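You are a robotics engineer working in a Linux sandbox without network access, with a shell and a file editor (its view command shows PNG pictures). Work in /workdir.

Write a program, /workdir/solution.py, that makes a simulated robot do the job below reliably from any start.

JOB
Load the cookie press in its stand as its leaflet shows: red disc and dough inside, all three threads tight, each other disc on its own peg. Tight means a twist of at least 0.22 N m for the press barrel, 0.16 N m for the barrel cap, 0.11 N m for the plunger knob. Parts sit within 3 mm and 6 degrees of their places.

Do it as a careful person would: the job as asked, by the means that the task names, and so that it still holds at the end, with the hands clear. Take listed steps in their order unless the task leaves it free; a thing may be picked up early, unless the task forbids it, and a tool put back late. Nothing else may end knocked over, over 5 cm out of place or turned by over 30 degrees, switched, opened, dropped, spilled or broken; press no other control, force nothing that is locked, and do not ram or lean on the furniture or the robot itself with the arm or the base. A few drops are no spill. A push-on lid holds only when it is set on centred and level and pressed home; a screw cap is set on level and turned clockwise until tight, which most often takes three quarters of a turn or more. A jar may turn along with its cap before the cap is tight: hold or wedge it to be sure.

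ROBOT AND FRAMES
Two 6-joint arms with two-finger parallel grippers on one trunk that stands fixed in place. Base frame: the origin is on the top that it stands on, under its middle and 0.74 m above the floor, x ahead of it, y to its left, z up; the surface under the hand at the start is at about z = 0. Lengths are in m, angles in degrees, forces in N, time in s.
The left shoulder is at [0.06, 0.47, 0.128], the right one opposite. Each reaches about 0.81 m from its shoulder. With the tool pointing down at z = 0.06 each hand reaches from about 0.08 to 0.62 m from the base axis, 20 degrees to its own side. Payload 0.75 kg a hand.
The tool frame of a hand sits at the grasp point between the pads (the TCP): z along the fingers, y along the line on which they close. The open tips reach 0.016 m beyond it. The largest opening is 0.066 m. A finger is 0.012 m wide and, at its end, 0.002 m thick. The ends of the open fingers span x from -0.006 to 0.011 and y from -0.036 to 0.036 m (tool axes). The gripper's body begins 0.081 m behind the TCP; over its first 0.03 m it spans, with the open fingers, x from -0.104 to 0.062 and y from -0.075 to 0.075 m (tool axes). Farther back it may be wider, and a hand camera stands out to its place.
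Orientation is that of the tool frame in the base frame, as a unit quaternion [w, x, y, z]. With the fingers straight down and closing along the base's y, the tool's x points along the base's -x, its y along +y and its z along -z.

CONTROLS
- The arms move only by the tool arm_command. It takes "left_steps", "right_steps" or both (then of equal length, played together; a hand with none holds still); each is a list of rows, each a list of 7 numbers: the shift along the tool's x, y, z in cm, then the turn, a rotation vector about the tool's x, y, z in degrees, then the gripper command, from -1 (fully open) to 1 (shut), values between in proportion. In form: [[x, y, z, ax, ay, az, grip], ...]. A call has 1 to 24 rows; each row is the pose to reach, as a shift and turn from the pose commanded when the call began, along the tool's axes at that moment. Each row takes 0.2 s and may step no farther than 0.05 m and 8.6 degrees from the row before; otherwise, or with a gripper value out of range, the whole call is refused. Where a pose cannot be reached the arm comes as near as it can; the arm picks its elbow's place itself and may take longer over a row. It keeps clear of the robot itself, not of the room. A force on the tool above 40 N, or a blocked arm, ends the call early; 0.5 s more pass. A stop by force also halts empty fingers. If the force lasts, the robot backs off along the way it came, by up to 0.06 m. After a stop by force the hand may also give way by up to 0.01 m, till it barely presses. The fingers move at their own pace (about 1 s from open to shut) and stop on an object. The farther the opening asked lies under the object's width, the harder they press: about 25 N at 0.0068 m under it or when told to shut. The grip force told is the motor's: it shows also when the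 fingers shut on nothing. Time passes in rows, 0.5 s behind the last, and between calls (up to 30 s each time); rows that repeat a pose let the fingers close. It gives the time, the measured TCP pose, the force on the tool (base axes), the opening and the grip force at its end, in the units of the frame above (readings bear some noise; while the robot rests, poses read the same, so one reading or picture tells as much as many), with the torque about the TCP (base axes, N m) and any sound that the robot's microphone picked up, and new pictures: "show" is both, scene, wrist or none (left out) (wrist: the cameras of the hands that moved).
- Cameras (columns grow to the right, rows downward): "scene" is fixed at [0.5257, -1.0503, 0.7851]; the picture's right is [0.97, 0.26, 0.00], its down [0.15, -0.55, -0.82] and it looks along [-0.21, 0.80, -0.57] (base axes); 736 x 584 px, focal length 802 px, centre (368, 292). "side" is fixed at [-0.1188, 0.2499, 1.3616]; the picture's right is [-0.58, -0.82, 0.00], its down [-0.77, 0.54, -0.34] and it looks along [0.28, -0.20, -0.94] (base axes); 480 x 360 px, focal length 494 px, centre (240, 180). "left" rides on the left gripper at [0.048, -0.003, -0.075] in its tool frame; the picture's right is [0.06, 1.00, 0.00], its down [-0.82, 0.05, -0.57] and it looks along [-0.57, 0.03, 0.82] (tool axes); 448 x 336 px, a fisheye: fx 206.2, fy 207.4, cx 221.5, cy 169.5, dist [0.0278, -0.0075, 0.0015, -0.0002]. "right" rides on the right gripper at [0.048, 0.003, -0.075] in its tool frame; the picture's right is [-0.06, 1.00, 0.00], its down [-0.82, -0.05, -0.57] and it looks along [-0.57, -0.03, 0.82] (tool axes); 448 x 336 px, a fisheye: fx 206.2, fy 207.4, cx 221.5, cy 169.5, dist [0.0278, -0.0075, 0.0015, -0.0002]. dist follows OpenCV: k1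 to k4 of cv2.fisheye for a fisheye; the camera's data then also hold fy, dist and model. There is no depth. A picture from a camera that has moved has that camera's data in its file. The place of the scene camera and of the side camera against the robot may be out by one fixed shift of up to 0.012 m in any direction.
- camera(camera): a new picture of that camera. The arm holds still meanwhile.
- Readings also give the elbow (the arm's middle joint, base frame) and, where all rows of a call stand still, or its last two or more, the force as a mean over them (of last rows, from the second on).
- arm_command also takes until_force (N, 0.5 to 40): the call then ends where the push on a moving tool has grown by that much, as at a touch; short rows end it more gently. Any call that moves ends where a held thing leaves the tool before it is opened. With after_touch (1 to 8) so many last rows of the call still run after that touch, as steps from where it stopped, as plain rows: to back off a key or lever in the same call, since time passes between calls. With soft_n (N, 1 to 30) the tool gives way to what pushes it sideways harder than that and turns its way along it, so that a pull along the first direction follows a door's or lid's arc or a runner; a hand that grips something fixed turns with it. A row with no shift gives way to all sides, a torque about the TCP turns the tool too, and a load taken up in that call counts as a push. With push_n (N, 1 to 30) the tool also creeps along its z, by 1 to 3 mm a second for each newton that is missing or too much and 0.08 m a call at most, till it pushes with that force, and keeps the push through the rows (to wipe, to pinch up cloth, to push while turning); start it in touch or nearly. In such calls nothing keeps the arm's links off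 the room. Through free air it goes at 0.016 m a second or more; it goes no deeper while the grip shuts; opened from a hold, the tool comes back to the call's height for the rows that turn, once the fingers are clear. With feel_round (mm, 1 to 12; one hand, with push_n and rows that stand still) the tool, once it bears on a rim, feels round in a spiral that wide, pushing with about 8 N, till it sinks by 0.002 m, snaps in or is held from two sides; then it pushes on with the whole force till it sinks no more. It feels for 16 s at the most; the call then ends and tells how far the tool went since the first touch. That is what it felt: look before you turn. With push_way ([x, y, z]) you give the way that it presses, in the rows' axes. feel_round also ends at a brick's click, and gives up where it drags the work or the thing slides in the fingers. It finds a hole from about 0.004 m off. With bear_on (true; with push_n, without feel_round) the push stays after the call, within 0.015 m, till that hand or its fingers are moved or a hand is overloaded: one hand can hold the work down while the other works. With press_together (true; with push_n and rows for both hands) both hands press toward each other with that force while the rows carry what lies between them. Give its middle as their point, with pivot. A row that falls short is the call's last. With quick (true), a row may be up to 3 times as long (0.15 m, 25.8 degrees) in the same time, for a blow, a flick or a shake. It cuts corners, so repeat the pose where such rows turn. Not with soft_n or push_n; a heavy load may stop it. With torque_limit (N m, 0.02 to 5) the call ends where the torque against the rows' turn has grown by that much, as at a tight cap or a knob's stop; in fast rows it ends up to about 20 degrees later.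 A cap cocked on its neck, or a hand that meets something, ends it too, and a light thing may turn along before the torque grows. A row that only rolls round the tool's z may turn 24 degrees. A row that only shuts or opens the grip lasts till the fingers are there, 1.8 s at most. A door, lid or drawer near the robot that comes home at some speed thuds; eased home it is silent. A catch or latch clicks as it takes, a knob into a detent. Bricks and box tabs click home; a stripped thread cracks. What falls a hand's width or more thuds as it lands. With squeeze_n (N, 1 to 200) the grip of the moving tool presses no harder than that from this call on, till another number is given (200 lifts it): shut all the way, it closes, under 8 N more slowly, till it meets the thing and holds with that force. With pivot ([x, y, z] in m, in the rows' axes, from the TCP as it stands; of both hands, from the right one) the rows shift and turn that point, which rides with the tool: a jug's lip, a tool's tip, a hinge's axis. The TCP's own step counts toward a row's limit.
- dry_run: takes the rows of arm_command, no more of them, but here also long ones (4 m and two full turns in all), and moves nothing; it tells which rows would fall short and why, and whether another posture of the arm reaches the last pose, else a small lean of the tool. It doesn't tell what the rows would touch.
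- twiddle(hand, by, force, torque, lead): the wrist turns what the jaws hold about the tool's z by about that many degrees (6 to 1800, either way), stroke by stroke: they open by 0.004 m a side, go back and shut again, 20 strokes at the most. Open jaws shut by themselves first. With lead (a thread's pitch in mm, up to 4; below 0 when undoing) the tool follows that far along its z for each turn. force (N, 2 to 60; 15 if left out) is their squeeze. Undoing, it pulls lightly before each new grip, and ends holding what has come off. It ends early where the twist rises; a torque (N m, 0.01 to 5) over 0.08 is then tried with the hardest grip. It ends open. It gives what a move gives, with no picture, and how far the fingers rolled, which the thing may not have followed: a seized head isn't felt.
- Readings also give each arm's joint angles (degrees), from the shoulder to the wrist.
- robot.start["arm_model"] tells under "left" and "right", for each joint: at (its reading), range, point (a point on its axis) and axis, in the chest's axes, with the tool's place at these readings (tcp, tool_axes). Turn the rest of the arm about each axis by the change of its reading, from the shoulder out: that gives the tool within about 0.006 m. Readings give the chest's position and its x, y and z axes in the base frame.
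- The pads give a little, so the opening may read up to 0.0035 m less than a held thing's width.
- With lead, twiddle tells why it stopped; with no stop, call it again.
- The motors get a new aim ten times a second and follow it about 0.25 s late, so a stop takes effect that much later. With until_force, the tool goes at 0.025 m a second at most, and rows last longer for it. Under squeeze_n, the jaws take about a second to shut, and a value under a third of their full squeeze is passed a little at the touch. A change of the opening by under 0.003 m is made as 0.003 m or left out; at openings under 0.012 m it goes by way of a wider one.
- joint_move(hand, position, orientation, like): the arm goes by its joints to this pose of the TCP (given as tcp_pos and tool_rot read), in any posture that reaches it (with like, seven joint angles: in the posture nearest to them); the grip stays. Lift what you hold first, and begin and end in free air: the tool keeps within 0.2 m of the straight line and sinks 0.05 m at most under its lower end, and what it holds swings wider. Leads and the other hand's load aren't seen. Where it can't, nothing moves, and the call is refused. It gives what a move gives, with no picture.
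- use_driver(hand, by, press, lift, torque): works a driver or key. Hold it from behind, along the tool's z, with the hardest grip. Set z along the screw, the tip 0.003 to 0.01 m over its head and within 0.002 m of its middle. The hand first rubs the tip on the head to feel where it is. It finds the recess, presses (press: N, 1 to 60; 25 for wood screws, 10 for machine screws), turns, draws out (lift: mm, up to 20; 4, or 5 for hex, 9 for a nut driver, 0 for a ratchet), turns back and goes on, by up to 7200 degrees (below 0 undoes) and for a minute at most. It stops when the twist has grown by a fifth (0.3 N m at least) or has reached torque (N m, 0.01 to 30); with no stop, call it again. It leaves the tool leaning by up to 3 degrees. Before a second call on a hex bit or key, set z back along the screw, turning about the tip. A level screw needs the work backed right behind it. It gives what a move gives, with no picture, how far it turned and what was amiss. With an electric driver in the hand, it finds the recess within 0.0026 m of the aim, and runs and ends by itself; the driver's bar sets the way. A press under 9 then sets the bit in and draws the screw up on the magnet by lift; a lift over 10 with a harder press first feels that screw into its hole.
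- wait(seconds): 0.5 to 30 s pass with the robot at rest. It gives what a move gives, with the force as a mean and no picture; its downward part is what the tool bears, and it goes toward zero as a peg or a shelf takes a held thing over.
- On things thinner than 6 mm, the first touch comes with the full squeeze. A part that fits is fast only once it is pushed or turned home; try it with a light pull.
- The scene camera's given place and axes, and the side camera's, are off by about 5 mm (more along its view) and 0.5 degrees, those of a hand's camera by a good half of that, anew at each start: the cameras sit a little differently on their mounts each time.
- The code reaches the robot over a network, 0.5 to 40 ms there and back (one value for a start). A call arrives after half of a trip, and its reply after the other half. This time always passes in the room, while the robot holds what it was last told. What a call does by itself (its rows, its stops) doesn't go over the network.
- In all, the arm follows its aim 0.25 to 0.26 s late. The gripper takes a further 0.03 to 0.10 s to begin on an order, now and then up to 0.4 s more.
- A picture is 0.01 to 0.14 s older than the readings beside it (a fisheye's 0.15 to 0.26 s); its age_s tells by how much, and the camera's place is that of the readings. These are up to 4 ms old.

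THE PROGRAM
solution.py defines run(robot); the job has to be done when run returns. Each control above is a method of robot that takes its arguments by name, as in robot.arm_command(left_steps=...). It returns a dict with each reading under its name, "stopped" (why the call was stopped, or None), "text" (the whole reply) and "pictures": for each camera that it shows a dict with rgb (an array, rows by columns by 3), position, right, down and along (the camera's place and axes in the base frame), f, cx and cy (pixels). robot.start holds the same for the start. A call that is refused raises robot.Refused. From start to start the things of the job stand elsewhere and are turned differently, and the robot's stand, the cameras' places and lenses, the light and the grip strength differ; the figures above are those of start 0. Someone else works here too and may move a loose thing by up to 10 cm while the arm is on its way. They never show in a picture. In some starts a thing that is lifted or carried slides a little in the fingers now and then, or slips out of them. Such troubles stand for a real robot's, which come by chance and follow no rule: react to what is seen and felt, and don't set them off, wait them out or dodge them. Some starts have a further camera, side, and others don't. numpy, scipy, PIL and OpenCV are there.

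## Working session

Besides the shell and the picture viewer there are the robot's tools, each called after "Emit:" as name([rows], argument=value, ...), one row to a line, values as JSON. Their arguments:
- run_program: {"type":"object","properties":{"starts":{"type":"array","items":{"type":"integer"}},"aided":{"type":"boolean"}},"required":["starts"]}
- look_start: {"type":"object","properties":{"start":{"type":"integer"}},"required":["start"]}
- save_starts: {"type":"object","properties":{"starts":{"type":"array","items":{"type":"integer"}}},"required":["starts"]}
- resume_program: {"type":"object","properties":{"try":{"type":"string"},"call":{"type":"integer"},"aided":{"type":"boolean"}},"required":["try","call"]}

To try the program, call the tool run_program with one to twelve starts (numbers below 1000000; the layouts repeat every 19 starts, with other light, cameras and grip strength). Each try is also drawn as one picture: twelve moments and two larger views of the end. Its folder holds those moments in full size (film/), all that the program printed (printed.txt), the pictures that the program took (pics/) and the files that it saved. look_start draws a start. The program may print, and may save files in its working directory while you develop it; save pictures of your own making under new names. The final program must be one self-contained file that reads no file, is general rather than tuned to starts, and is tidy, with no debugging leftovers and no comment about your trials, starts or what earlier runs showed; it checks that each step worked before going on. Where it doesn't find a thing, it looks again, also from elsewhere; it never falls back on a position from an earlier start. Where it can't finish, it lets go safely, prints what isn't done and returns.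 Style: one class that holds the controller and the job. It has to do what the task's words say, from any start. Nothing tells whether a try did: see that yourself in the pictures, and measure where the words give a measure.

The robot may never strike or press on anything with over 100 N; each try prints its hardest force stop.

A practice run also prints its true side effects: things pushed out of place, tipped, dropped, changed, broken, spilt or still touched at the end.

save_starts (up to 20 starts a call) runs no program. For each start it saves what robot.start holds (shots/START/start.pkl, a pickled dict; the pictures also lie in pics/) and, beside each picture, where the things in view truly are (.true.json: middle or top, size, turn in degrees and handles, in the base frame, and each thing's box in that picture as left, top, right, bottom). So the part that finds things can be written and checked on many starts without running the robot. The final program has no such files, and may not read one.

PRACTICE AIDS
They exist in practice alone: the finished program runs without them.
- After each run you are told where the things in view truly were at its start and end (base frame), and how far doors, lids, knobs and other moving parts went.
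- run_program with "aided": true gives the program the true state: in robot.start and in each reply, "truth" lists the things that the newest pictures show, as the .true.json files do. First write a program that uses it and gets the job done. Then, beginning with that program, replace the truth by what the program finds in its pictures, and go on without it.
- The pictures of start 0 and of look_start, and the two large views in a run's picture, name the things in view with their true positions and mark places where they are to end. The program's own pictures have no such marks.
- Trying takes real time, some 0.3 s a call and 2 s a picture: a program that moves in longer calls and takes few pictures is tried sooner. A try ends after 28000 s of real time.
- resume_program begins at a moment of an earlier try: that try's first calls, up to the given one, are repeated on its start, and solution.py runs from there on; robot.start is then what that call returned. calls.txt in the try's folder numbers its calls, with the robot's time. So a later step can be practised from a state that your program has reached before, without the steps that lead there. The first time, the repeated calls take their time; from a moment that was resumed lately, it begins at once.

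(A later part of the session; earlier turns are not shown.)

```bash
cd /workdir && ls && wc -l src/*.py devbase.py x1.py && cat src/a_head.py && cat build.py
```

```text
build.py
core.py
devbase.py
dv.py
e1.py
e2.py
e3.py
e4.py
ef.py
lib0.py
lib1.py
lib2.py
mont.py
pics
runs
shots
solution.py
src
start0
t1.py
t10.py
t11.py
t12.py
t2.py
t3.py
t4.py
t5.py
t6.py
t7.py
t8.py
t9.py
v
x1.py
  132 src/a_head.py
  230 src/b_vision.py
  295 src/c_motion.py
  118 src/d_see.py
   20 src/e_hands.py
   59 devbase.py
   63 x1.py
  917 total
"""Load the cookie press as its leaflet shows.

The leaflet's order is: nose ring into the stand, red disc into the ring, barrel, dough,
plunger, cap, knob, and last the blue, green and yellow discs onto their pegs.

The arms' readings are some degrees off, so each arm first calibrates itself on the stand,
whose shape is known. Parts are then found and measured with the hand cameras. Lengths are
in metres and angles in radians; poses are 4 x 4 matrices in the base frame.
"""
from types import SimpleNamespace

import cv2
import numpy as np
from scipy.optimize import least_squares
from scipy.spatial.transform import Rotation

DEG = np.pi / 180
UP = np.array([0.0, 0.0, 1.0])

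# The arm: its six joints among the seven that are read, and its gripper.
JOINTS = [0, 1, 3, 4, 5, 6]
OPENING = 0.066
TIP = 0.015
PAD = np.array([0.004, 0, 0.010])
LEAST_BEND = 9 * DEG
# Where friction leaves each joint against its aim, after a move down and after a move up.
FRICTION_LAG = np.array([[0.15, 1.1, 0.3, 0.25, 0.45, 0.35], [-0.15, -0.3, -0.55, -0.25, 0.0, -0.35]]) * DEG
# Spheres (x, y, z, radius) in the tool frame; a finger's y counts from its pad.
FINGER_SPHERES = np.array([[4, 2, 10, 4], [2, 7, -8, 9], [0, 13, -28, 16], [8, 17, -50, 20], [-14, 17, -55, 18]]) / 1e3
BODY_SPHERES = np.array([[-6, y, -98, 28] for y in (-50, -25, 0, 25, 50)] + [
    [49, 0, -78, 15], [-85, 0, -112, 31], [-48, 0, -125, 25], [0, 0, -145, 40], [0, 0, -195, 40]]) / 1e3
FINGER_OUTLINE = np.array([[9, 0, 15], [-1, 0, 15], [-27, 7, -52], [-32, 8, -75], [-32, 90, -80], [20, 90, -80],
                           [25, 32, -57], [27, 26, -44], [19.5, 25, -37.5]]) / 1e3
MAST_SPHERES = np.array([[0, 0, 20, 55], [0, 0, 70, 45]] + [[-0.3 * z, 0, 90 + z, 28] for z in range(20, 420, 30)]) / 1e3

# The stand, with x from its well to its end peg.
STAND_HALF = np.array([0.115, 0.065])
STAND_TOP = 0.026
WELL_X, WELL_RADIUS, WELL_FLOOR = -0.068, 0.032, 0.021
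BOSS_RADIUS, BOSS_TOP, PEG_TOP = 0.014, 0.0365, 0.055
PEGS = {"blue": (0.012, 0.032), "green": (0.012, -0.032), "yellow": (0.076, 0.0)}

# Each part's frame sits in the middle of its foot, with z along its axis.
PARTS = {name: SimpleNamespace(radius=radius, height=height) for name, radius, height in (
    ("ring", 0.031, 0.020), ("barrel", 0.0265, 0.100), ("dough", 0.0215, 0.060), ("plunger", 0.023, 0.090),
    ("cap", 0.031, 0.017), ("knob", 0.020, 0.031), ("red", 0.026, 0.006), ("blue", 0.026, 0.006),
    ("green", 0.026, 0.006), ("yellow", 0.026, 0.006))}

# The leaflet leans away from the robot; its frame sits in the middle of its foot.
LEAFLET_HALF_WIDTH, LEAFLET_DEPTH, LEAFLET_HEIGHT = 0.21, 0.193, 0.265

# The part of the table on which things are looked for: least and greatest x and y.
TABLE = np.array([[-0.04, -0.46], [0.66, 0.52]])
# How far ahead and to either side the arms may go.
ROOM = (0.73, 0.59)


class Trouble(Exception):
    """A step did not go as planned."""


# ---------------------------------------------------------------- geometry

def pose(position=(0, 0, 0), rotation=None):
    result = np.eye(4)
    result[:3, 3] = position
    if rotation is not None:
        result[:3, :3] = rotation
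    return result


def turn(vector):
    """Rotation matrix of a rotation vector."""
    return cv2.Rodrigues(np.asarray(vector, float))[0]


def turn_y(angle):
    c, s = np.cos(angle), np.sin(angle)
    return np.array([[c, 0, s], [0, 1, 0], [-s, 0, c]])


def turn_z(angle):
    c, s = np.cos(angle), np.sin(angle)
    return np.array([[c, -s, 0], [s, c, 0], [0, 0, 1]])


def nudge(x):
    """Pose of a shift x[:3] and a rotation vector x[3:]."""
    return pose(x[:3], turn(x[3:]))


def as_nudge(frame):
    return np.r_[frame[:3, 3], Rotation.from_matrix(frame[:3, :3]).as_rotvec()]


def inverse(frame):
    return pose(-frame[:3, :3].T @ frame[:3, 3], frame[:3, :3].T)


def apply(frame, points):
    return np.asarray(points) @ frame[:3, :3].T + frame[:3, 3]


def shifted(frame, shift):
    return pose(frame[:3, 3] + shift, frame[:3, :3])


def heading(vector):
    return np.arctan2(vector[1], vector[0])


def length(vector):
    return np.linalg.norm(vector, axis=-1)


def wrapped(angle):
    return (angle + np.pi) % (2 * np.pi) - np.pi


def pointing(yaw, pitch=0.0):
    """Tool axes with the fingers down, leaning by `pitch` toward the heading `yaw`."""
    return turn_z(yaw) @ turn_y(np.pi - pitch)


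def grasp_frame(height, lean):
    """A part's frame in the tool frame, when the pads hold it at `height` and lean from its axis."""
    axes = pointing(0, lean)
    return inverse(pose(height * UP - axes @ PAD, axes))


def on_table(x, y, yaw=0.0, z=0.0):
    return pose((x, y, z), turn_z(yaw))
import sys,glob
parts=sorted(glob.glob('src/[a-y]_*.py'))
s=''.join(open(p).read() for p in parts)
open('core.py','w').write(s)
if len(sys.argv)>1: s+='\n'+open('devbase.py').read()+''.join('\n'+open(f).read() for f in sys.argv[1:])
else: s+=open('src/z_run.py').read()
open('solution.py','w').write(s)
```

```bash
cd /workdir && cat src/c_motion.py
```

```text
class CookiePressLoader:
    """Drives both arms through the job."""

    def __init__(self, robot):
        self.robot = robot
        self.arms = [self.describe_arm(name, robot.start) for name in ("left", "right")]
        self.reply = None
        self.note(robot.start)
        self.stand = None
        self.leaflet = None
        self.places = {}
        self.placed = []
        self.survey_views = []

    # ------------------------------------------------------------ kinematics
    # Joint angles here are true ones: the readings plus the offsets that calibration finds.

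    @staticmethod
    def describe_arm(name, start):
        model = start["arm_model"][name]
        points = np.array(model["point"])
        upper = points[3] - points[1]
        side = np.sign(points[1][1])
        sign = np.where([1, 0, 0, 1, 0, 1], np.sign(model["axis"][0][2]), 1)
        return SimpleNamespace(
            name=name, side=side, sign=sign, shoulder=points[1] + np.round(start["chest position"], 3),
            upper=length(upper), crank=np.arccos(upper[2] / length(upper)) - model["at"][1] * DEG,
            fore=length(points[5] - points[3]), hand=length(model["tcp"] - points[5]),
            limits=np.sort(np.array(model["range"])[JOINTS] * DEG * sign[:, None], axis=1),
            offsets=np.zeros(6), mount=np.zeros(6), calibrated=False, lag=FRICTION_LAG.copy(),
            read=None, aim=None, gap=OPENING, grip=-1.0, held=None, grasp=None)

    @staticmethod
    def chain(arm, q):
        """The elbow, the wrist and the tool's pose."""
        swing = turn_z(q[0])
        elbow = arm.shoulder + arm.upper * (swing @ turn_y(q[1] + arm.crank))[:, 2]
        fore = swing @ turn_y(q[1] + q[2])
        wrist = elbow + arm.fore * fore[:, 2]
        axes = fore @ turn_z(q[3]) @ turn_y(q[4]) @ turn_z(q[5])
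        return elbow, wrist, pose(wrist + arm.hand * axes[:, 2], axes)

    def forward(self, arm, q):
        return self.chain(arm, q)[2]

    @staticmethod
    def reach(arm, bend=LEAST_BEND):
        return np.sqrt(arm.upper ** 2 + arm.fore ** 2 + 2 * arm.upper * arm.fore * np.cos(bend))

    @staticmethod
    def wrist_joints(arm, wrist):
        """The first three joint angles that put the wrist at a point within reach."""
        way = wrist - arm.shoulder
        bend = np.arccos(np.clip((way @ way - arm.upper ** 2 - arm.fore ** 2) / (2 * arm.upper * arm.fore), -1, 1))
        lean = np.arctan2(length(way[:2]), way[2]) - np.arctan2(arm.fore * np.sin(bend), arm.upper + arm.fore * np.cos(bend))
        return np.array([heading(way), lean - arm.crank, bend + arm.crank])

    def solve(self, arm, tool, near=None, bend=LEAST_BEND):
        """Joint angles for a tool pose, in the posture nearest to `near`; None if there are none."""
        wrist = tool[:3, 3] - arm.hand * tool[:3, 2]
        if length(wrist - arm.shoulder) > self.reach(arm, bend) + 1e-9:
            return None
        first = self.wrist_joints(arm, wrist)
        rest = (turn_z(first[0]) @ turn_y(first[1] + first[2])).T @ tool[:3, :3]
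        roll, pitch, spin = heading(rest[:, 2]), np.arccos(np.clip(rest[2, 2], -1, 1)), np.arctan2(rest[2, 1], -rest[2, 0])
        postures = [np.r_[first, roll, pitch, spin], np.r_[first, wrapped(roll + np.pi), -pitch, wrapped(spin + np.pi)]]
        near = np.zeros(6) if near is None else near
        q = min(postures, key=lambda each: abs(each[3] - near[3]))
        return q if (np.abs(q - arm.offsets - arm.limits.mean(1)) < np.ptp(arm.limits, axis=1) / 2 - 2 * DEG).all() else None

    def joints(self, arm):
        return arm.read + arm.offsets

    def tool(self, arm):
        return self.forward(arm, self.joints(arm))

    def other(self, arm):
        return self.arms[arm is self.arms[0]]

    # ------------------------------------------------------------ talking to the robot

    def note(self, reply):
        """Take in a reply's readings; the tool's position sharpens the rounded joint angles."""
        self.reply = reply
        for arm in self.arms:
            q = np.array(reply[arm.name + "_joint angles"])[JOINTS] * DEG * arm.sign
            at = self.forward(arm, q)[:3, 3]
            slopes = np.stack([(self.forward(arm, q + 1e-5 * e)[:3, 3] - at) / 1e-5 for e in np.eye(6)], axis=1)
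            arm.read = q + slopes.T @ np.linalg.solve(slopes @ slopes.T + 0.02 * np.eye(3), reply[arm.name + "_tcp_pos"] - at)
            arm.gap = reply[arm.name + "_finger_gap"]
            if arm.aim is None:
                arm.aim = arm.read - arm.lag.mean(0)
        return reply

    def send(self, arm, aims, **options):
        """Play joint aims, in the readings' terms, as rows. Returns why they ended early, or None."""
        fine = [arm.aim]
        for q in aims:
            step = as_nudge(inverse(self.forward(arm, fine[-1])) @ self.forward(arm, q))
            fine.extend(np.linspace(fine[-1], q, 2 + int(max(length(step[:3]) / 0.04, length(step[3:]) / (7.5 * DEG))))[1:])
        for first in range(1, len(fine), 24):
            batch = fine[first:first + 24]
            origin = inverse(self.forward(arm, arm.aim))
            steps = [as_nudge(origin @ self.forward(arm, q)) for q in batch]
            rows = [[*(100 * step[:3]).tolist(), *(step[3:] / DEG).tolist(), arm.grip] for step in steps]
            reply = self.robot.arm_command(**{arm.name + "_steps": rows}, **options)
            ended = reply["stopped"] or ("out of reach" if "out of reach" in reply["text"] else None)
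            arm.aim = None if ended else batch[-1]
            self.note(reply)
            if ended:
                return ended
        return None

    def follow(self, arm, path, free=True, **options):
        """Move through true joint angles, aiming each joint ahead by its friction.

        In free air the friction is learnt from where the joints come to rest.
        """
        aims, aim, at, rising = [], arm.aim, arm.read, np.full(6, -1)
        for q in path:
            q = q - arm.offsets
            moves = np.abs(q - at) > np.array([0.025, 0.025, 0.04, 0.08, 0.06, 0.25]) * DEG
            rising = np.where(moves, q > at, rising)
            aim = np.where(moves, q - arm.lag[rising, np.arange(6)], aim)
            at = np.where(moves, q, at)
            aims.append(aim)
        ended = self.send(arm, aims + aims[-1:], **options)
        if free and ended:
            raise Trouble(f"the {arm.name} arm was stopped: {ended}")
        if free:
            for joint in np.flatnonzero(rising >= 0):
                usual, lag = FRICTION_LAG[rising[joint], joint], arm.lag[rising[joint], joint]
                lag += 0.8 * (arm.read[joint] - aim[joint] - lag)
                arm.lag[rising[joint], joint] = np.clip(lag, usual - 1.5 * DEG, usual + 1.5 * DEG)
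        return ended

    def straight(self, arm, q, goal, step=0.02):
        """Joint angles along a straight line of the tool from `q` to a pose; None if out of reach."""
        start = self.forward(arm, q)
        way = as_nudge(inverse(start) @ goal)
        count = int(np.ceil(max(length(way[:3]) / step, length(way[3:]) / (5 * DEG), 1)))
        path = [q]
        for k in range(1, count + 1):
            path.append(self.solve(arm, start @ nudge(way * k / count), path[-1], bend=0.5 * LEAST_BEND))
            if path[-1] is None or np.abs(path[-1] - path[-2]).max() > 25 * DEG:
                return None
        return path[1:]

    def glide(self, arm, goal, step=0.02, free=True, **options):
        path = self.straight(arm, self.joints(arm), goal, step)
        if path is None:
            raise Trouble(f"the {arm.name} arm cannot reach {goal[:3, 3].round(3)}")
        return self.follow(arm, path, free, **options)

    def miss(self, arm, goal, point=(0, 0, 0)):
        """Where a point that rides with the tool is, against where it would be at the goal."""
        return apply(self.tool(arm), point) - apply(goal, point)

    def settle(self, arm, goal, within=0.0004, step=0.02, point=(0, 0, 0)):
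        """Glide to a pose and correct till a point of the tool rests there; height counts half."""
        for _ in range(7):
            self.glide(arm, goal, step)
            tilt = length(self.tool(arm)[:3, 2] - goal[:3, 2])
            if length(self.miss(arm, goal, point) * (1, 1, 0.5)) < within and tilt < 0.4 * DEG + 10 * within:
                break

    def swing(self, arm, q, splits=3):
        """Go to joint angles by the joints; this also tells exactly where the arm is aimed."""
        aim = q - arm.offsets - FRICTION_LAG.mean(0)
        tool = self.forward(arm, aim)
        try:
            reply = self.robot.joint_move(
                hand=arm.name, position=tool[:3, 3].tolist(),
                orientation=np.roll(Rotation.from_matrix(tool[:3, :3]).as_quat(), 1).tolist(),
                like=np.insert(aim * arm.sign / DEG, 2, 0).tolist())
        except self.robot.Refused as refusal:
            if not splits:
                raise Trouble(f"the {arm.name} arm found no way: {refusal}") from refusal
            for stop in ((self.joints(arm) + q) / 2, q):
                self.swing(arm, stop, splits - 1)
            return
        arm.aim, arm.lag = None if reply["stopped"] else aim, (arm.lag + FRICTION_LAG) / 2
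        self.note(reply)
        if reply["stopped"] or np.abs(self.joints(arm) - q).max() > 20 * DEG:
            arm.aim = arm.read - arm.lag.mean(0)
            raise Trouble(f"the {arm.name} arm did not arrive: {reply['stopped']}")

    def set_fingers(self, arm, gap, squeeze=200):
        arm.grip = float(np.clip(1 - 2 * gap / OPENING, -1, 1))
        return self.send(arm, [arm.aim] * 4, squeeze_n=squeeze)

    # ------------------------------------------------------------ keeping clear

    def spheres(self, arm, q, gap=None):
        """Spheres that cover the arm, the hand and what it holds."""
        elbow, wrist, tool = self.chain(arm, q)
        finger = FINGER_SPHERES + (0, (arm.gap if gap is None else gap) / 2, 0, 0)
        local = [BODY_SPHERES, np.stack([finger, finger * (1, -1, 1, 1)], axis=1).reshape(-1, 4)]
        if arm.held:
            part = PARTS[arm.held]
            heights = np.linspace(0.008, part.height - 0.008, 1 + int(part.height / 0.025))
            rim = circle(part.radius - 0.008, 0, None, count=8).points
            points = apply(arm.grasp, (rim + heights[:, None, None] * UP).reshape(-1, 3))
            local.append(np.c_[points, np.full(len(points), 0.009)])
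        local = np.vstack(local)
        corner = arm.shoulder + arm.upper * (turn_z(q[0]) @ turn_y(q[1]))[:, 2]
        return np.vstack([np.r_[corner, 0.02], np.c_[np.linspace(elbow, wrist, 8)[:-1], np.full(7, 0.04)],
                          np.c_[apply(tool, local[:, :3]), local[:, 3]]])

    def clearance(self, arm, path, ignore=(), gap=None, landing=False):
        """For each posture of a path, the least distance of the arm from the room and the robot.

        When `landing`, the fingertips and what they hold may come down to the table or the stand.
        """
        own = np.array([self.spheres(arm, q, gap) for q in path])
        excused = 0.02 * landing * (own[..., 3] < 0.01)
        points, other = own[..., :3], self.other(arm)

        def from_box(frame, half, top):
            local = apply(inverse(frame), points)
            return length(np.maximum(np.abs(local) - (*half, top), 0))

        def from_post(centre, radius, top):
            return np.hypot(np.maximum(length(points[..., :2] - centre[:2]) - radius, 0), np.maximum(points[..., 2] - top, 0))

        rooms = [points[..., 2] + excused, ROOM[0] - points[..., 0], ROOM[1] - np.abs(points[..., 1])]
        for each in self.arms:
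            rooms += [from_post(each.shoulder, 0.105, 0.015), from_post(each.shoulder, 0.07, 0.15)]
        balls = MAST_SPHERES if "arm" in ignore else np.vstack([MAST_SPHERES, self.spheres(other, self.joints(other))])
        rooms.append((length(points[:, :, None] - balls[:, :3]) - balls[:, 3]).min(-1))
        ahead, aside, up = np.moveaxis(apply(inverse(on_table(0.42, 0) if self.leaflet is None else self.leaflet), points), -1, 0)
        before = (up * LEAFLET_DEPTH - ahead * LEAFLET_HEIGHT) / np.hypot(LEAFLET_DEPTH, LEAFLET_HEIGHT)
        beside = 0 if self.leaflet is None else np.maximum(np.abs(aside) - LEAFLET_HALF_WIDTH, 0)
        rooms.append(np.hypot(np.maximum(np.maximum(before, up - LEAFLET_HEIGHT), 0), beside))
        rooms.append(np.maximum(points[..., 1] - TABLE[0, 1] + 0.04, points[..., 2] - 0.16))
        if not self.places:
            rooms.append(points[..., 2] - 0.09)
        if self.stand is not None and "stand" not in ignore:
            rooms.append(from_box(self.stand, STAND_HALF, STAND_TOP) + excused)
            rooms += [from_post(apply(self.stand, (*peg, 0)), BOSS_RADIUS, PEG_TOP)
                      for name, peg in PEGS.items() if name not in ignore]
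        for name, frame in self.places.items():
            if name not in ignore and name != arm.held:
                part = PARTS[name]
                local = apply(inverse(frame), points)
                beyond = np.abs(local[..., 2] - part.height / 2) - part.height / 2
                rooms.append(np.hypot(np.maximum(length(local[..., :2]) - part.radius, 0), np.maximum(beyond, 0)))
        return (np.min(rooms, axis=0) - own[..., 3]).min(1)

    def raised(self, arm, q, rise, tuck=0.0):
        """A posture with the wrist higher by `rise`, and drawn in by `tuck` or as far as that needs."""
        way = self.chain(arm, q)[1] - arm.shoulder + rise * UP
        out = min(length(way[:2]) - tuck, np.sqrt(max(self.reach(arm) ** 2 - way[2] ** 2, 0)))
        first = self.wrist_joints(arm, arm.shoulder + turn_z(q[0]) @ (max(out, 0.15), 0, way[2]))
        pitch = q[4] + (q[1] + q[2] - first[1] - first[2]) * np.cos(q[3])
        return np.r_[first, q[3], np.clip(pitch, *(arm.limits[4] + (6 * DEG, -6 * DEG))), q[5]]

    def travel(self, arm, goal, margin=0.025):
        """Go to a posture: up, across and down, as low as keeps clear of everything."""
        start = self.joints(arm)
        heights = [self.forward(arm, q)[2, 3] for q in (start, goal)]
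        ends = np.minimum(self.clearance(arm, [start, goal]) - 0.004, margin)
        best, route = -np.inf, None
        for tuck, level in [(t, z) for t in (0, 0.08) for z in (0.0, 0.09, 0.13, 0.17, 0.21, 0.25, 0.3, 0.35)]:
            up, down = ([self.raised(arm, q, max(level - z, 0) * share, tuck * share ** 2)
                         for share in np.linspace(0, 1, 2 + int((max(level - z, 0) + 2 * tuck) / 0.025))]
                        for q, z in zip((start, goal), heights))
            across = np.linspace(up[-1], down[-1], 3 + int(length(up[-1] - down[-1]) / (4 * DEG)))
            travelled = np.array([self.forward(arm, q)[:3, 3] for q in across])
            wanted = np.minimum(np.minimum(ends[0] + 0.3 * length(travelled - self.forward(arm, start)[:3, 3]),
                                           ends[1] + 0.3 * length(travelled - self.forward(arm, goal)[:3, 3])), margin)
            spare = min((self.clearance(arm, across) - wanted).min(), self.clearance(arm, up).min() - ends[0],
                        self.clearance(arm, down).min() - ends[1])
            if spare > best:
                best, route = spare, (up, down)
            if spare >= 0:
                break
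        if best < -0.6 * margin:
            raise Trouble(f"the {arm.name} arm has no clear way")
        up, down = route
        if np.abs(up[-1] - start).max() > DEG:
            self.follow(arm, up[1:])
        parts = 1 + int(abs(down[-1][0] - up[-1][0]) / (60 * DEG))
        for q in np.linspace(up[-1], down[-1], parts + 1)[1:]:
            self.swing(arm, q)
        if np.abs(down[-1] - goal).max() > DEG:
            self.follow(arm, down[-2::-1])

    def park(self, arm):
        """Draw an arm back to its own side of the table."""
        q = self.solve(arm, pose(arm.shoulder + (0.22, -0.06 * arm.side, 0.14), pointing(-15 * DEG * arm.side)))
        if np.abs(q - self.joints(arm)).max() > 5 * DEG:
            self.travel(arm, q)
```

```bash
cd /workdir && cat src/b_vision.py
```

```text
# ---------------------------------------------------------------- cameras

def project(view, points):
    """Pixels of points in a fisheye picture."""
    local = (points - view.pose[:3, 3]) @ view.pose[:3, :3]
    radius = np.hypot(local[..., 0], local[..., 1]) + 1e-12
    angle = np.arctan2(radius, local[..., 2])
    bent = angle * np.polyval(view.lens, np.minimum(angle, 1.6) ** 2)
    return view.centre + view.focal * local[..., :2] * (bent / radius)[..., None]


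def sample(image, pixels):
    """Bilinear samples of an image at a two-dimensional array of pixels; zero outside it."""
    pixels = pixels.astype(np.float32)
    return cv2.remap(image, pixels[..., 0], pixels[..., 1], cv2.INTER_LINEAR)


def blurred(image, sigma):
    return cv2.GaussianBlur(image, (0, 0), sigma)


def open_pixels(view, tool, gap):
    """One where the picture shows the room, zero on the fingers and outside the lens's circle."""
    rows, columns = view.rgb.shape[:2]
    mask = np.zeros((rows, columns), np.uint8)
    cv2.circle(mask, tuple(int(c) for c in view.centre), int(1.1 * view.focal[0]), 1, -1)
    corners = FINGER_OUTLINE + (0, gap / 2, 0)
    outline = np.linspace(corners, np.roll(corners, -1, 0), 8, axis=1).reshape(-1, 3)
    for side in (-1, 1):
        cv2.fillPoly(mask, [project(view, apply(tool, outline * (1, side, 1))).round().astype(np.int32)], 0)
    return cv2.erode(mask, np.ones((2 * view.margin + 1,) * 2, np.uint8)).astype(np.float32)


def balanced(rgb, free):
    """The picture with its greys made neutral."""
    rgb = rgb.astype(np.float32)
    pixels = rgb[::3, ::3][free[::3, ::3] > 0]
    greys = pixels[(np.ptp(pixels, axis=1) < 0.2 * pixels.max(1)) & (pixels.max(1) < 245) & (pixels.min(1) > 50)]
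    if len(greys) < 200:
        return rgb
    tint = np.median(greys / greys.mean(1, keepdims=True), axis=0)
    return (rgb / tint).astype(np.float32)


def channel(view, name):
    """An image that is bright where the picture has the named colour."""
    r, g, b = view.rgb[..., 0], view.rgb[..., 1], view.rgb[..., 2]
    return {"light": lambda: (r + g + b) / 3, "dark": lambda: -(r + g + b) / 3, "wood": lambda: r - b,
            "red": lambda: r - g, "green": lambda: g - r, "blue": lambda: b - r, "yellow": lambda: g - b}[name]()


# ---------------------------------------------------------------- fitting shapes to edges
# A shape is a function from the eye's place in its own frame to the curves that show from
# there. A curve runs so that its colour lies on the left, seen from the eye.

def curve(points, tangents, colour, weight=1.0, signed=True):
    return SimpleNamespace(points=points, tangents=tangents, colour=colour, weight=weight, signed=signed)


def line(start, end, colour, weight=1.0, signed=True, spacing=0.005):
    start, end = np.array(start, float), np.array(end, float)
    count = max(2, int(length(end - start) / spacing))
    points = start + (np.arange(count)[:, None] + 0.5) / count * (end - start)
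    return curve(points, np.tile(end - start, (count, 1)), colour, weight, signed)


def circle(radius, z, colour, inside=True, weight=1.0, signed=True, centre=(0, 0), shown=None, count=60):
    """A circle seen from above, with its colour inside or outside; `shown` picks points by place and outward way."""
    angles = np.arange(count) * 2 * np.pi / count
    outward = np.c_[np.cos(angles), np.sin(angles), np.zeros(count)]
    points = radius * outward + (*centre, z)
    keep = shown(points, outward) if shown else slice(None)
    return curve(points[keep], np.cross(UP, outward)[keep] * (1 if inside else -1), colour, weight, signed)


def outline(eye, profile, colour, weight=1.0, signed=True):
    """The outline of a convex solid turned about z; its profile (radius, z in mm) runs from foot to top."""
    profile = np.array([(0, profile[0][1]), *profile, (0, profile[-1][1])]) / 1e3
    normals = np.diff(profile, axis=0)[:, ::-1] * (1, -1)

    def facing(points, outward, k):
        return ((eye - points) * (normals[k, 0] * outward + normals[k, 1] * UP)).sum(1) > 0

    curves = [circle(*profile[k], colour, upper, weight, signed, count=int(12 + 1600 * profile[k, 0]),
                     shown=lambda p, o: (facing(p, o, k) == upper) & (facing(p, o, k - 1) != upper))
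              for k in range(1, len(profile) - 1) for upper in (True, False)]
    for low, high, normal in zip(profile[1:-2], profile[2:-1], normals[1:-1]):
        cosine = (low[0] - normal[1] / normal[0] * (eye[2] - low[1])) / (length(eye[:2]) + 1e-9)
        for side in (1, -1) if abs(cosine) < 1 else ():
            outward = turn_z(heading(eye) + side * np.arccos(cosine))[:, 0]
            ends = [radius * outward + z * UP for radius, z in (low, high)]
            curves.append(line(*ends[::side], colour, weight, signed, 0.004))
    return curves


def stand_shape(eye):
    corners = np.c_[STAND_HALF * [(-1, -1), (1, -1), (1, 1), (-1, 1)], np.full(4, STAND_TOP)]
    curves = []
    for start, end in zip(corners, np.roll(corners, -1, 0)):
        facing = (eye - start) @ np.cross(end - start, UP) / length(end - start) / length(eye)
        if not 0 < facing < 0.15:
            curves.append(line(start, end, "wood"))
        if facing > 0.15:
            curves.append(line(start * (1, 1, 0), end * (1, 1, 0), "wood", 0.2))
    curves.append(circle(WELL_RADIUS, STAND_TOP, "light", inside=False, centre=(WELL_X, 0), count=48))
    return curves + [circle(BOSS_RADIUS, BOSS_TOP, "light", weight=0.5, centre=peg, count=20) for peg in PEGS.values()]


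def part_shape(name):
    """The edges by which a part is known."""
    def near(points, outward, eye):
        return ((eye - points) * outward).sum(1) > 0.15 * length(eye - points)

    def ring(eye):
        return [circle(0.0306, 0.02, "light"), circle(0.0272, 0.02, "light", inside=False)]

    def barrel(eye):
        return [circle(0.0263, z + 0.0014 * way, "dark", way < 0, shown=lambda p, o: near(p, o, eye))
                for z in (0.017, 0.083) for way in (-1, 1)]

    def plunger(eye):
        return [circle(0.0227, 0.008, "light")] + outline(eye, [(5, 12), (5, 80)], "light", 0.5, False)[-2:]

    def cap(eye):
        return outline(eye, [(30.4, 0), (30.4, 16), (29.6, 17)], "red") + [circle(0.0065, 0.017, "red", inside=False, count=16)]

    return {"ring": ring, "barrel": barrel, "plunger": plunger, "cap": cap,
            "dough": lambda eye: outline(eye, [(19, 0), (21.3, 2), (21.3, 58), (19, 60)], "wood"),
            "knob": lambda eye: outline(eye, [(13, 12), (19.7, 17), (19.7, 25), (13, 31)], "dark"),
            }.get(name, lambda eye: outline(eye, [(25.2, 0), (25.9, 1), (25.9, 5), (25.2, 6)], name))


def find_edges(view, shape, frame, reach):
    """For each point of a shape: the strongest edge within `reach` pixels across its curve."""
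    steps = np.arange(-reach - 1, reach + 1.01, 0.5)
    images, found = {}, []
    for each in shape(apply(inverse(frame), view.pose[:3, 3])):
        if not len(each.points):
            continue
        if each.colour not in images:
            images[each.colour] = blurred(channel(view, each.colour), max(0.5, reach / 10))
        pixels = project(view, apply(frame, each.points))
        along = project(view, apply(frame, each.points + 1e-4 * each.tangents)) - pixels
        along /= length(along)[:, None] + 1e-15
        across = along[:, ::-1] * (-1, 1)
        probes = pixels[:, None] + steps[:, None] * across[:, None]
        profile = sum(sample(images[each.colour], probes + k * along[:, None]) for k in (-1, 0, 1)) / 3
        slope = (profile[:, :-4] - profile[:, 4:]) / 2
        free = sample(view.free, probes)[:, 2:-2] > 0.99
        slope = (slope if each.signed else np.abs(slope)) * free
        peak = np.argmax(slope * np.exp(-0.5 * (steps[2:-2] / reach) ** 2), axis=1)
        inner = np.clip(peak, 1, slope.shape[1] - 2)
        before, top, after = (slope[np.arange(len(peak)), inner + k] for k in (-1, 0, 1))
        offset = steps[inner + 2] + np.clip(0.25 * (before - after) / np.minimum(before - 2 * top + after, -1e-6), -0.4, 0.4)
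        visible = free[:, slope.shape[1] // 2] * each.weight
        strength = np.clip((top - 1.2) / 5, 0, 1) * (peak == inner) * (before > 0) * (after > 0)
        found.append((each.points, pixels + offset[:, None] * across, across, visible, strength))
    return [np.concatenate(column) for column in zip(*found)]


def fit(views, shape, frame, doubt, reaches=(8, 4, 2.5, 2.5), axes=None):
    """Move a shape's pose till its curves lie on the pictures' edges.

    `doubt` is the spread of the first guess: three shifts and three turns about the shape's
    origin, along `axes`. `share` in the result is the part of the visible outline that fits.
    """
    pivot = pose(frame[:3, 3], axes)
    local = inverse(pivot) @ frame
    prior = 1 / np.asarray(doubt, float) ** 2
    x = np.zeros(6)
    for reach in reaches:
        edges = [(view, *find_edges(view, shape, pivot @ nudge(x) @ local, reach)) for view in views]
        visible, strength = (np.concatenate([each[k] for each in edges]) for k in (4, 5))

        def misses(x):
            moved = pivot @ nudge(x) @ local
            return np.concatenate([((project(view, apply(moved, points)) - pixels) * across).sum(1)
                                   for view, points, pixels, across, _, _ in edges])

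        miss = misses(x)
        slopes = np.stack([(misses(x + 1e-5 * e) - miss) / 1e-5 for e in np.eye(6)], axis=1)
        step = np.zeros(6)
        for scale in reach * np.array([0.8, 0.5, 0.3, 0.2, 0.2]):
            weights = visible * strength / (1 + ((miss + slopes @ step) / scale) ** 2) / (0.25 * reach) ** 2
            information = slopes.T @ (slopes * weights[:, None])
            step = -np.linalg.solve(information + np.diag(prior), slopes.T @ (weights * miss) + prior * x)
        x = x + step
    support = (visible * np.minimum(2 * strength, 1) * (np.abs(misses(x)) < 1.0)).sum()
    return SimpleNamespace(pose=pivot @ nudge(x) @ local, information=information, support=support,
                           share=support / max(visible.sum(), 1), visible=visible.sum())


# ---------------------------------------------------------------- searching the table

def table_grid(cell, z, bounds=TABLE):
    x, y = np.meshgrid(*(np.arange(bounds[0][k], bounds[1][k], cell) for k in (0, 1)))
    return np.stack([x, y, np.full(x.shape, z)], axis=-1)


def kernel_grid(cell, radius):
    steps = np.arange(-int(radius / cell), int(radius / cell) + 1) * cell
    return np.meshgrid(steps, steps)


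def matched(image, kernel):
    return cv2.filter2D(image.astype(np.float32), -1, kernel.astype(np.float32), borderType=cv2.BORDER_CONSTANT)


def is_wood(rgb):
    r, g, b = rgb[..., 0], rgb[..., 1], rgb[..., 2]
    return (r - b > 0.3 * r + 4) & (g - b > 0.3 * (r - b)) & (g - b < 0.72 * (r - b))


def stand_guess(view):
    """The pose at which the stand's top covers the most wood in one picture, up to a half turn."""
    cell = 0.005
    grid = table_grid(cell, STAND_TOP)
    pixels = project(view, grid)
    wood = np.where(is_wood(sample(view.rgb, pixels)), 1.0, -1.0) * (sample(view.free, pixels) > 0.99)
    x, y = kernel_grid(cell, 0.16)
    best, guess = -np.inf, None
    for yaw in np.arange(0, 180, 4) * DEG:
        beyond = np.maximum(np.abs(x * np.cos(yaw) + y * np.sin(yaw)) - STAND_HALF[0],
                            np.abs(y * np.cos(yaw) - x * np.sin(yaw)) - STAND_HALF[1])
        score = matched(wood, (beyond < 0) - 0.7 * ((beyond > 0) & (beyond < 0.02)))
        if score.max() > best:
            best, guess = score.max(), on_table(*grid.reshape(-1, 3)[score.argmax(), :2], yaw)
    return guess
```

```bash
cd /workdir && cat src/d_see.py src/e_hands.py devbase.py
```

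```text
    # ------------------------------------------------------------ seeing

    def look(self, arm):
        """A picture from a hand's camera, taken at rest."""
        self.note(self.robot.wait(seconds=0.5))
        picture = self.robot.camera(camera=arm.name)["pictures"][arm.name]
        axes = Rotation.from_matrix(np.c_[picture["right"], picture["down"], picture["along"]]).as_matrix()
        view = SimpleNamespace(
            arm=arm, read=arm.read, rgb=picture["rgb"], margin=3 if arm.calibrated else 9,
            seat=inverse(self.forward(arm, arm.read)) @ pose(picture["position"], axes),
            focal=np.array([picture["f"], picture["fy"]]), centre=np.array([picture["cx"], picture["cy"]]),
            lens=np.r_[picture["dist"][::-1], 1.0])
        view.pose = self.camera_pose(view, arm.offsets, arm.mount)
        view.tool = self.tool(arm)
        view.free = open_pixels(view, view.tool, arm.gap)
        view.rgb = balanced(view.rgb, view.free)
        return view

    def camera_pose(self, view, offsets, mount):
        return self.forward(view.arm, view.read + offsets) @ view.seat @ nudge(mount)

    def viewpoint(self, arm, target, axes, distance):
        """A clear posture with these tool axes that shows a point beyond the fingertips, or None."""
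        camera = np.array([0.048, 0, -0.075])
        sight = np.array([-0.27, 0, 0.96])
        q = self.solve(arm, pose(target - axes @ (camera + distance * sight), axes))
        return q if q is not None and abs(q[4]) > 15 * DEG and self.clearance(arm, [q])[0] > 0.025 else None

    def bearing(self, arm, point):
        return heading(point[:2] - arm.shoulder[:2])

    def sight_stand(self, view, guess=None):
        """The stand's pose as one picture shows it, or None."""
        if guess is None:
            guess = stand_guess(view)
            guesses, reaches = [guess, guess @ on_table(0, 0, np.pi)], (14, 10, 6, 4, 2.5, 2.5)
        else:
            guesses, reaches = [guess], (10, 6, 4, 2.5, 2.5)
        fits = [fit([view], stand_shape, each, [0.02] * 3 + [0.08] * 3, reaches) for each in guesses]
        best = max(fits, key=lambda each: each.support)
        return best if best.support > 85 and best.share > 0.72 else None

    def adjust(self, sightings):
        """Fit joint offsets, camera mounts and the stand's place to all sightings of the stand."""
        stand = self.stand
        spread = np.r_[np.tile(np.r_[np.array([1, 1, 1.5, 3, 3, 3]) * DEG, 0.002, 0.002, 0.003, [0.4 * DEG] * 3], 2), 1, 1, 1]

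        def errors(x):
            frame = on_table(*x[24:26]) @ stand @ on_table(0, 0, x[26])
            rows = []
            for view, seen, weight in sightings:
                own = x[:12] if view.arm is self.arms[0] else x[12:24]
                measured = self.camera_pose(view, own[:6], own[6:]) @ seen
                error = weight @ np.r_[frame[:3, 3] - measured[:3, 3], as_nudge(frame @ inverse(measured))[3:]]
                rows.append(error / (1 + error @ error / 30) ** 0.25)
            return np.r_[np.concatenate(rows), x / spread]

        start = np.r_[np.concatenate([np.r_[arm.offsets, arm.mount] for arm in self.arms]), 0, 0, 0]
        result = least_squares(errors, start, x_scale=np.minimum(spread, 0.01), max_nfev=12)
        for arm, own in zip(self.arms, result.x[:24].reshape(2, 12)):
            arm.offsets, arm.mount = own[:6], own[6:]
        self.stand = on_table(*result.x[24:26]) @ stand @ on_table(0, 0, result.x[26])
        return length(result.fun[:-27].reshape(-1, 6))

    def record(self, view, sighting):
        """What `adjust` needs of a sighting: the stand in the camera's frame and the weight of that."""
        floor = np.diag([0.00015] * 3 + [0.05 * DEG] * 3) ** 2
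        spread = np.linalg.inv(sighting.information + np.eye(6)) + floor
        return view, inverse(view.pose) @ sighting.pose, np.linalg.cholesky(np.linalg.inv(spread)).T

    def find_stand(self, arm):
        """Look over the table from one place after another till the stand shows whole."""
        targets = [np.array([x, y * arm.side, 0]) for x, y in ((0.27, 0), (0.25, 0.12), (0.35, 0), (0.17, 0), (0.3, -0.1), (0.3, 0.25))]
        if self.stand is not None:
            targets.insert(0, self.stand[:3, 3])
        for target in targets:
            for _ in range(2):
                postures = [self.viewpoint(arm, target, pointing(self.bearing(arm, target), pitch * DEG), distance)
                            for pitch in (0, 10, 20, 30) for distance in (0.3, 0.26, 0.34)]
                postures = [q for q in postures if q is not None]
                if not postures:
                    break
                self.travel(arm, postures[0])
                view = self.look(arm)
                sighting = self.sight_stand(view)
                if sighting:
                    return view, sighting
                target = stand_guess(view)[:3, 3]
        raise Trouble("the stand is not to be seen")

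    def calibrate(self):
        """Show each hand's camera the stand from many sides, to learn how the readings are off."""
        sightings = []
        for arm in self.arms:
            self.park(self.other(arm))
            view, sighting = self.find_stand(arm)
            if self.stand is None:
                self.stand = on_table(*sighting.pose[:2, 3], heading(sighting.pose[:, 0]))
            sightings.append(self.record(view, sighting))
            self.adjust(sightings)
            for spin, pitch, lean in ((0, 10, 25), (60, 30, 10), (115, 5, 0), (60, 0, -15), (0, 40, 0), (0, -8, 0),
                                      (-60, 0, 15), (-115, 5, 0), (-60, 30, -10), (0, 10, -25)):
                target = apply(self.stand, STAND_TOP * UP)
                postures = [self.viewpoint(arm, target, turn_z(self.bearing(arm, target)) @ turn((lean * DEG, 0, 0))
                                           @ pointing(0, (pitch + more) * DEG) @ turn_z(spin * DEG), distance)
                            for more in (0, 8, 16, 24) for distance in (0.23, 0.26, 0.3)]
                postures = [q for q in postures if q is not None]
                if not postures:
                    continue
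                self.travel(arm, postures[0])
                view = self.look(arm)
                sighting = self.sight_stand(view, self.stand) or self.sight_stand(view)
                if sighting:
                    sightings.append(self.record(view, sighting))
                    self.adjust(sightings)
            arm.calibrated = True
        return sightings

    # ------------------------------------------------------------ choosing grasps

    def stance(self, arm, frame, grasp, rise, ignore, gap=OPENING, spins=None):
        """The best tool pose for holding a part at `frame`, with a free way up by `rise`, and its cost."""
        best = SimpleNamespace(cost=np.inf)
        for spin in np.arange(0, 360, 15) * DEG if spins is None else spins:
            tool = frame @ on_table(0, 0, spin) @ inverse(grasp)
            path = [self.solve(arm, shifted(tool, z * UP)) for z in (0, rise / 2, rise)]
            if abs(tool[2, 1]) > 0.2 or any(q is None for q in path):
                continue
            q = np.array(path)
            cost = (0.8 * np.abs(q[:, 3]).max() + 0.25 * np.abs(q[:, 5]).max()
                    + 6 * max(25 * DEG - np.abs(q[:, 4]).min(), 0) + 2 * max(30 * DEG - q[:, 2].min(), 0))
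            if cost < best.cost and np.ptp(q, axis=0).max() < 50 * DEG:
                room = self.clearance(arm, path, ignore, gap, landing=True).min()
                cost += 150 * max(0.015 - room, 0) if room > 0.001 else np.inf
                if cost < best.cost:
                    best = SimpleNamespace(cost=cost, tool=tool, spin=spin, q=path[0], room=room)
        return best
import pickle, time, traceback, copy, sys
np.set_printoptions(suppress=True, linewidth=200, precision=2)
class Spy:
    """logs calls"""
    def __init__(s, robot):
        s._r=robot; s.start=robot.start; s.Refused=robot.Refused; s.n=0; s.log=[]; s.truth={}
        for t in robot.start.get('truth') or []: s.truth[t['name']]=t
    def __getattr__(s, name):
        f=getattr(s._r,name)
        def g(**k):
            try: o=f(**k)
            except s.Refused as e:
                print('REFUSED',name,e,{a:np.round(b,3).tolist() for a,b in k.items() if a in('position','like')}); raise
            s.n+=1
            for t in o.get('truth') or []: s.truth[t['name']]=t
            s.log.append((s.n,name,k,{a:b for a,b in o.items() if a not in('pictures','truth')}))
            extra=[l for l in o['text'].split('\n') if not l.startswith(('t:','left_','right_','chest','taken')) and 'joints allow' not in l]
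            if extra and name!='dry_run': print(f'   [{s.n} {name} t={o.get("t")}]',' | '.join(extra)[:400])
            return o
        return g
class Dev(CookiePressLoader):
    def __init__(s, robot):
        s.views=[]
        super().__init__(Spy(robot))
    def look(s, arm, *a, **k):
        v=super().look(arm,*a,**k); v.n=s.robot.n; v.held=arm.held; v.grasp=arm.grasp; v.gap=arm.gap
        d=dict(vars(v)); d['arm']=arm.name; d['rgb']=np.clip(v.rgb,0,255).astype(np.uint8); d['free']=v.free.astype(np.uint8); d['truth']=dict(s.robot.truth); d['stand']=s.stand; d['places']=dict(s.places); d['t']=s.reply['t']
        s.views.append(d)
        return v
    def dump(s):
        import gzip
        with gzip.open('dev.pkl.gz','wb',compresslevel=1) as f: pickle.dump(dict(views=s.views,log=s.robot.log,start={k:v for k,v in s.robot.start.items() if k!='pictures'},arms=s.arms),f)
    def checkpoint(s,tag):
        d={k:v for k,v in vars(s).items() if k not in('robot','views')}
        pickle.dump((d,s.robot.n,s.robot.truth),open(f'ck_{tag}.pkl','wb')); print(f'== checkpoint {tag} call {s.robot.n} t={s.reply["t"]}')
    @classmethod
    def restore(cls,robot,path):
        s=cls.__new__(cls); d,n,truth=pickle.load(open(path,'rb')); vars(s).update(d); s.robot=Spy(robot); s.robot.n=n; s.robot.truth=truth; s.views=[]
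        return s
    NAMES=dict(stand='press stand',ring='nose ring',barrel='press barrel',dough='chilled dough log',plunger='press plunger',cap='barrel cap',knob='plunger knob',leaflet='press leaflet',red='red disc',blue='blue disc',green='green disc',yellow='yellow disc',saucer='white saucer',drainer='ribbed drainer')
    def true(s,name): return s.robot.truth.get(s.NAMES[name])
    def true_frame(s,name):
        t=s.true(name)
        if t is None: return None
        R=turn_z(t['yaw']*DEG)@turn_y(t['tilt']*DEG) if t['tilt']>45 else turn_z(t['yaw']*DEG)
        return pose(np.array(t['centre'])-R[:,2]*PARTS[name].height/2,R)
    def cheat(s):
        for n in PARTS:
            f=s.true_frame(n)
            if f is not None: s.places[n]=f
        t=s.true('leaflet')
        if t: s.leaflet=on_table(t['centre'][0],t['centre'][1],(t['yaw']+90)*DEG)@on_table(-0.0965,0)
    def tell(s,*names,cam='scene'):
        s.robot.camera(camera=cam)
        for n in names:
            t=s.true(n); print('   truth',n,{k:v for k,v in t.items() if k not in('name','box','size')})
    def say(s,arm,tag=''):
        r=s.reply; T=s.tool(arm)
        print(f'{tag} [{s.robot.n}] t={r["t"]} tcp {(T[:3,3]*1000).round(1)} z-axis {(T[:2,2]/DEG).round(1)} F {r[arm.name+"_wrist_force"]} M {r[arm.name+"_wrist_torque"]} gap {arm.gap*1000:.1f} gf {r[arm.name+"_gripper_force"]} stop {r["stopped"]}')
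```

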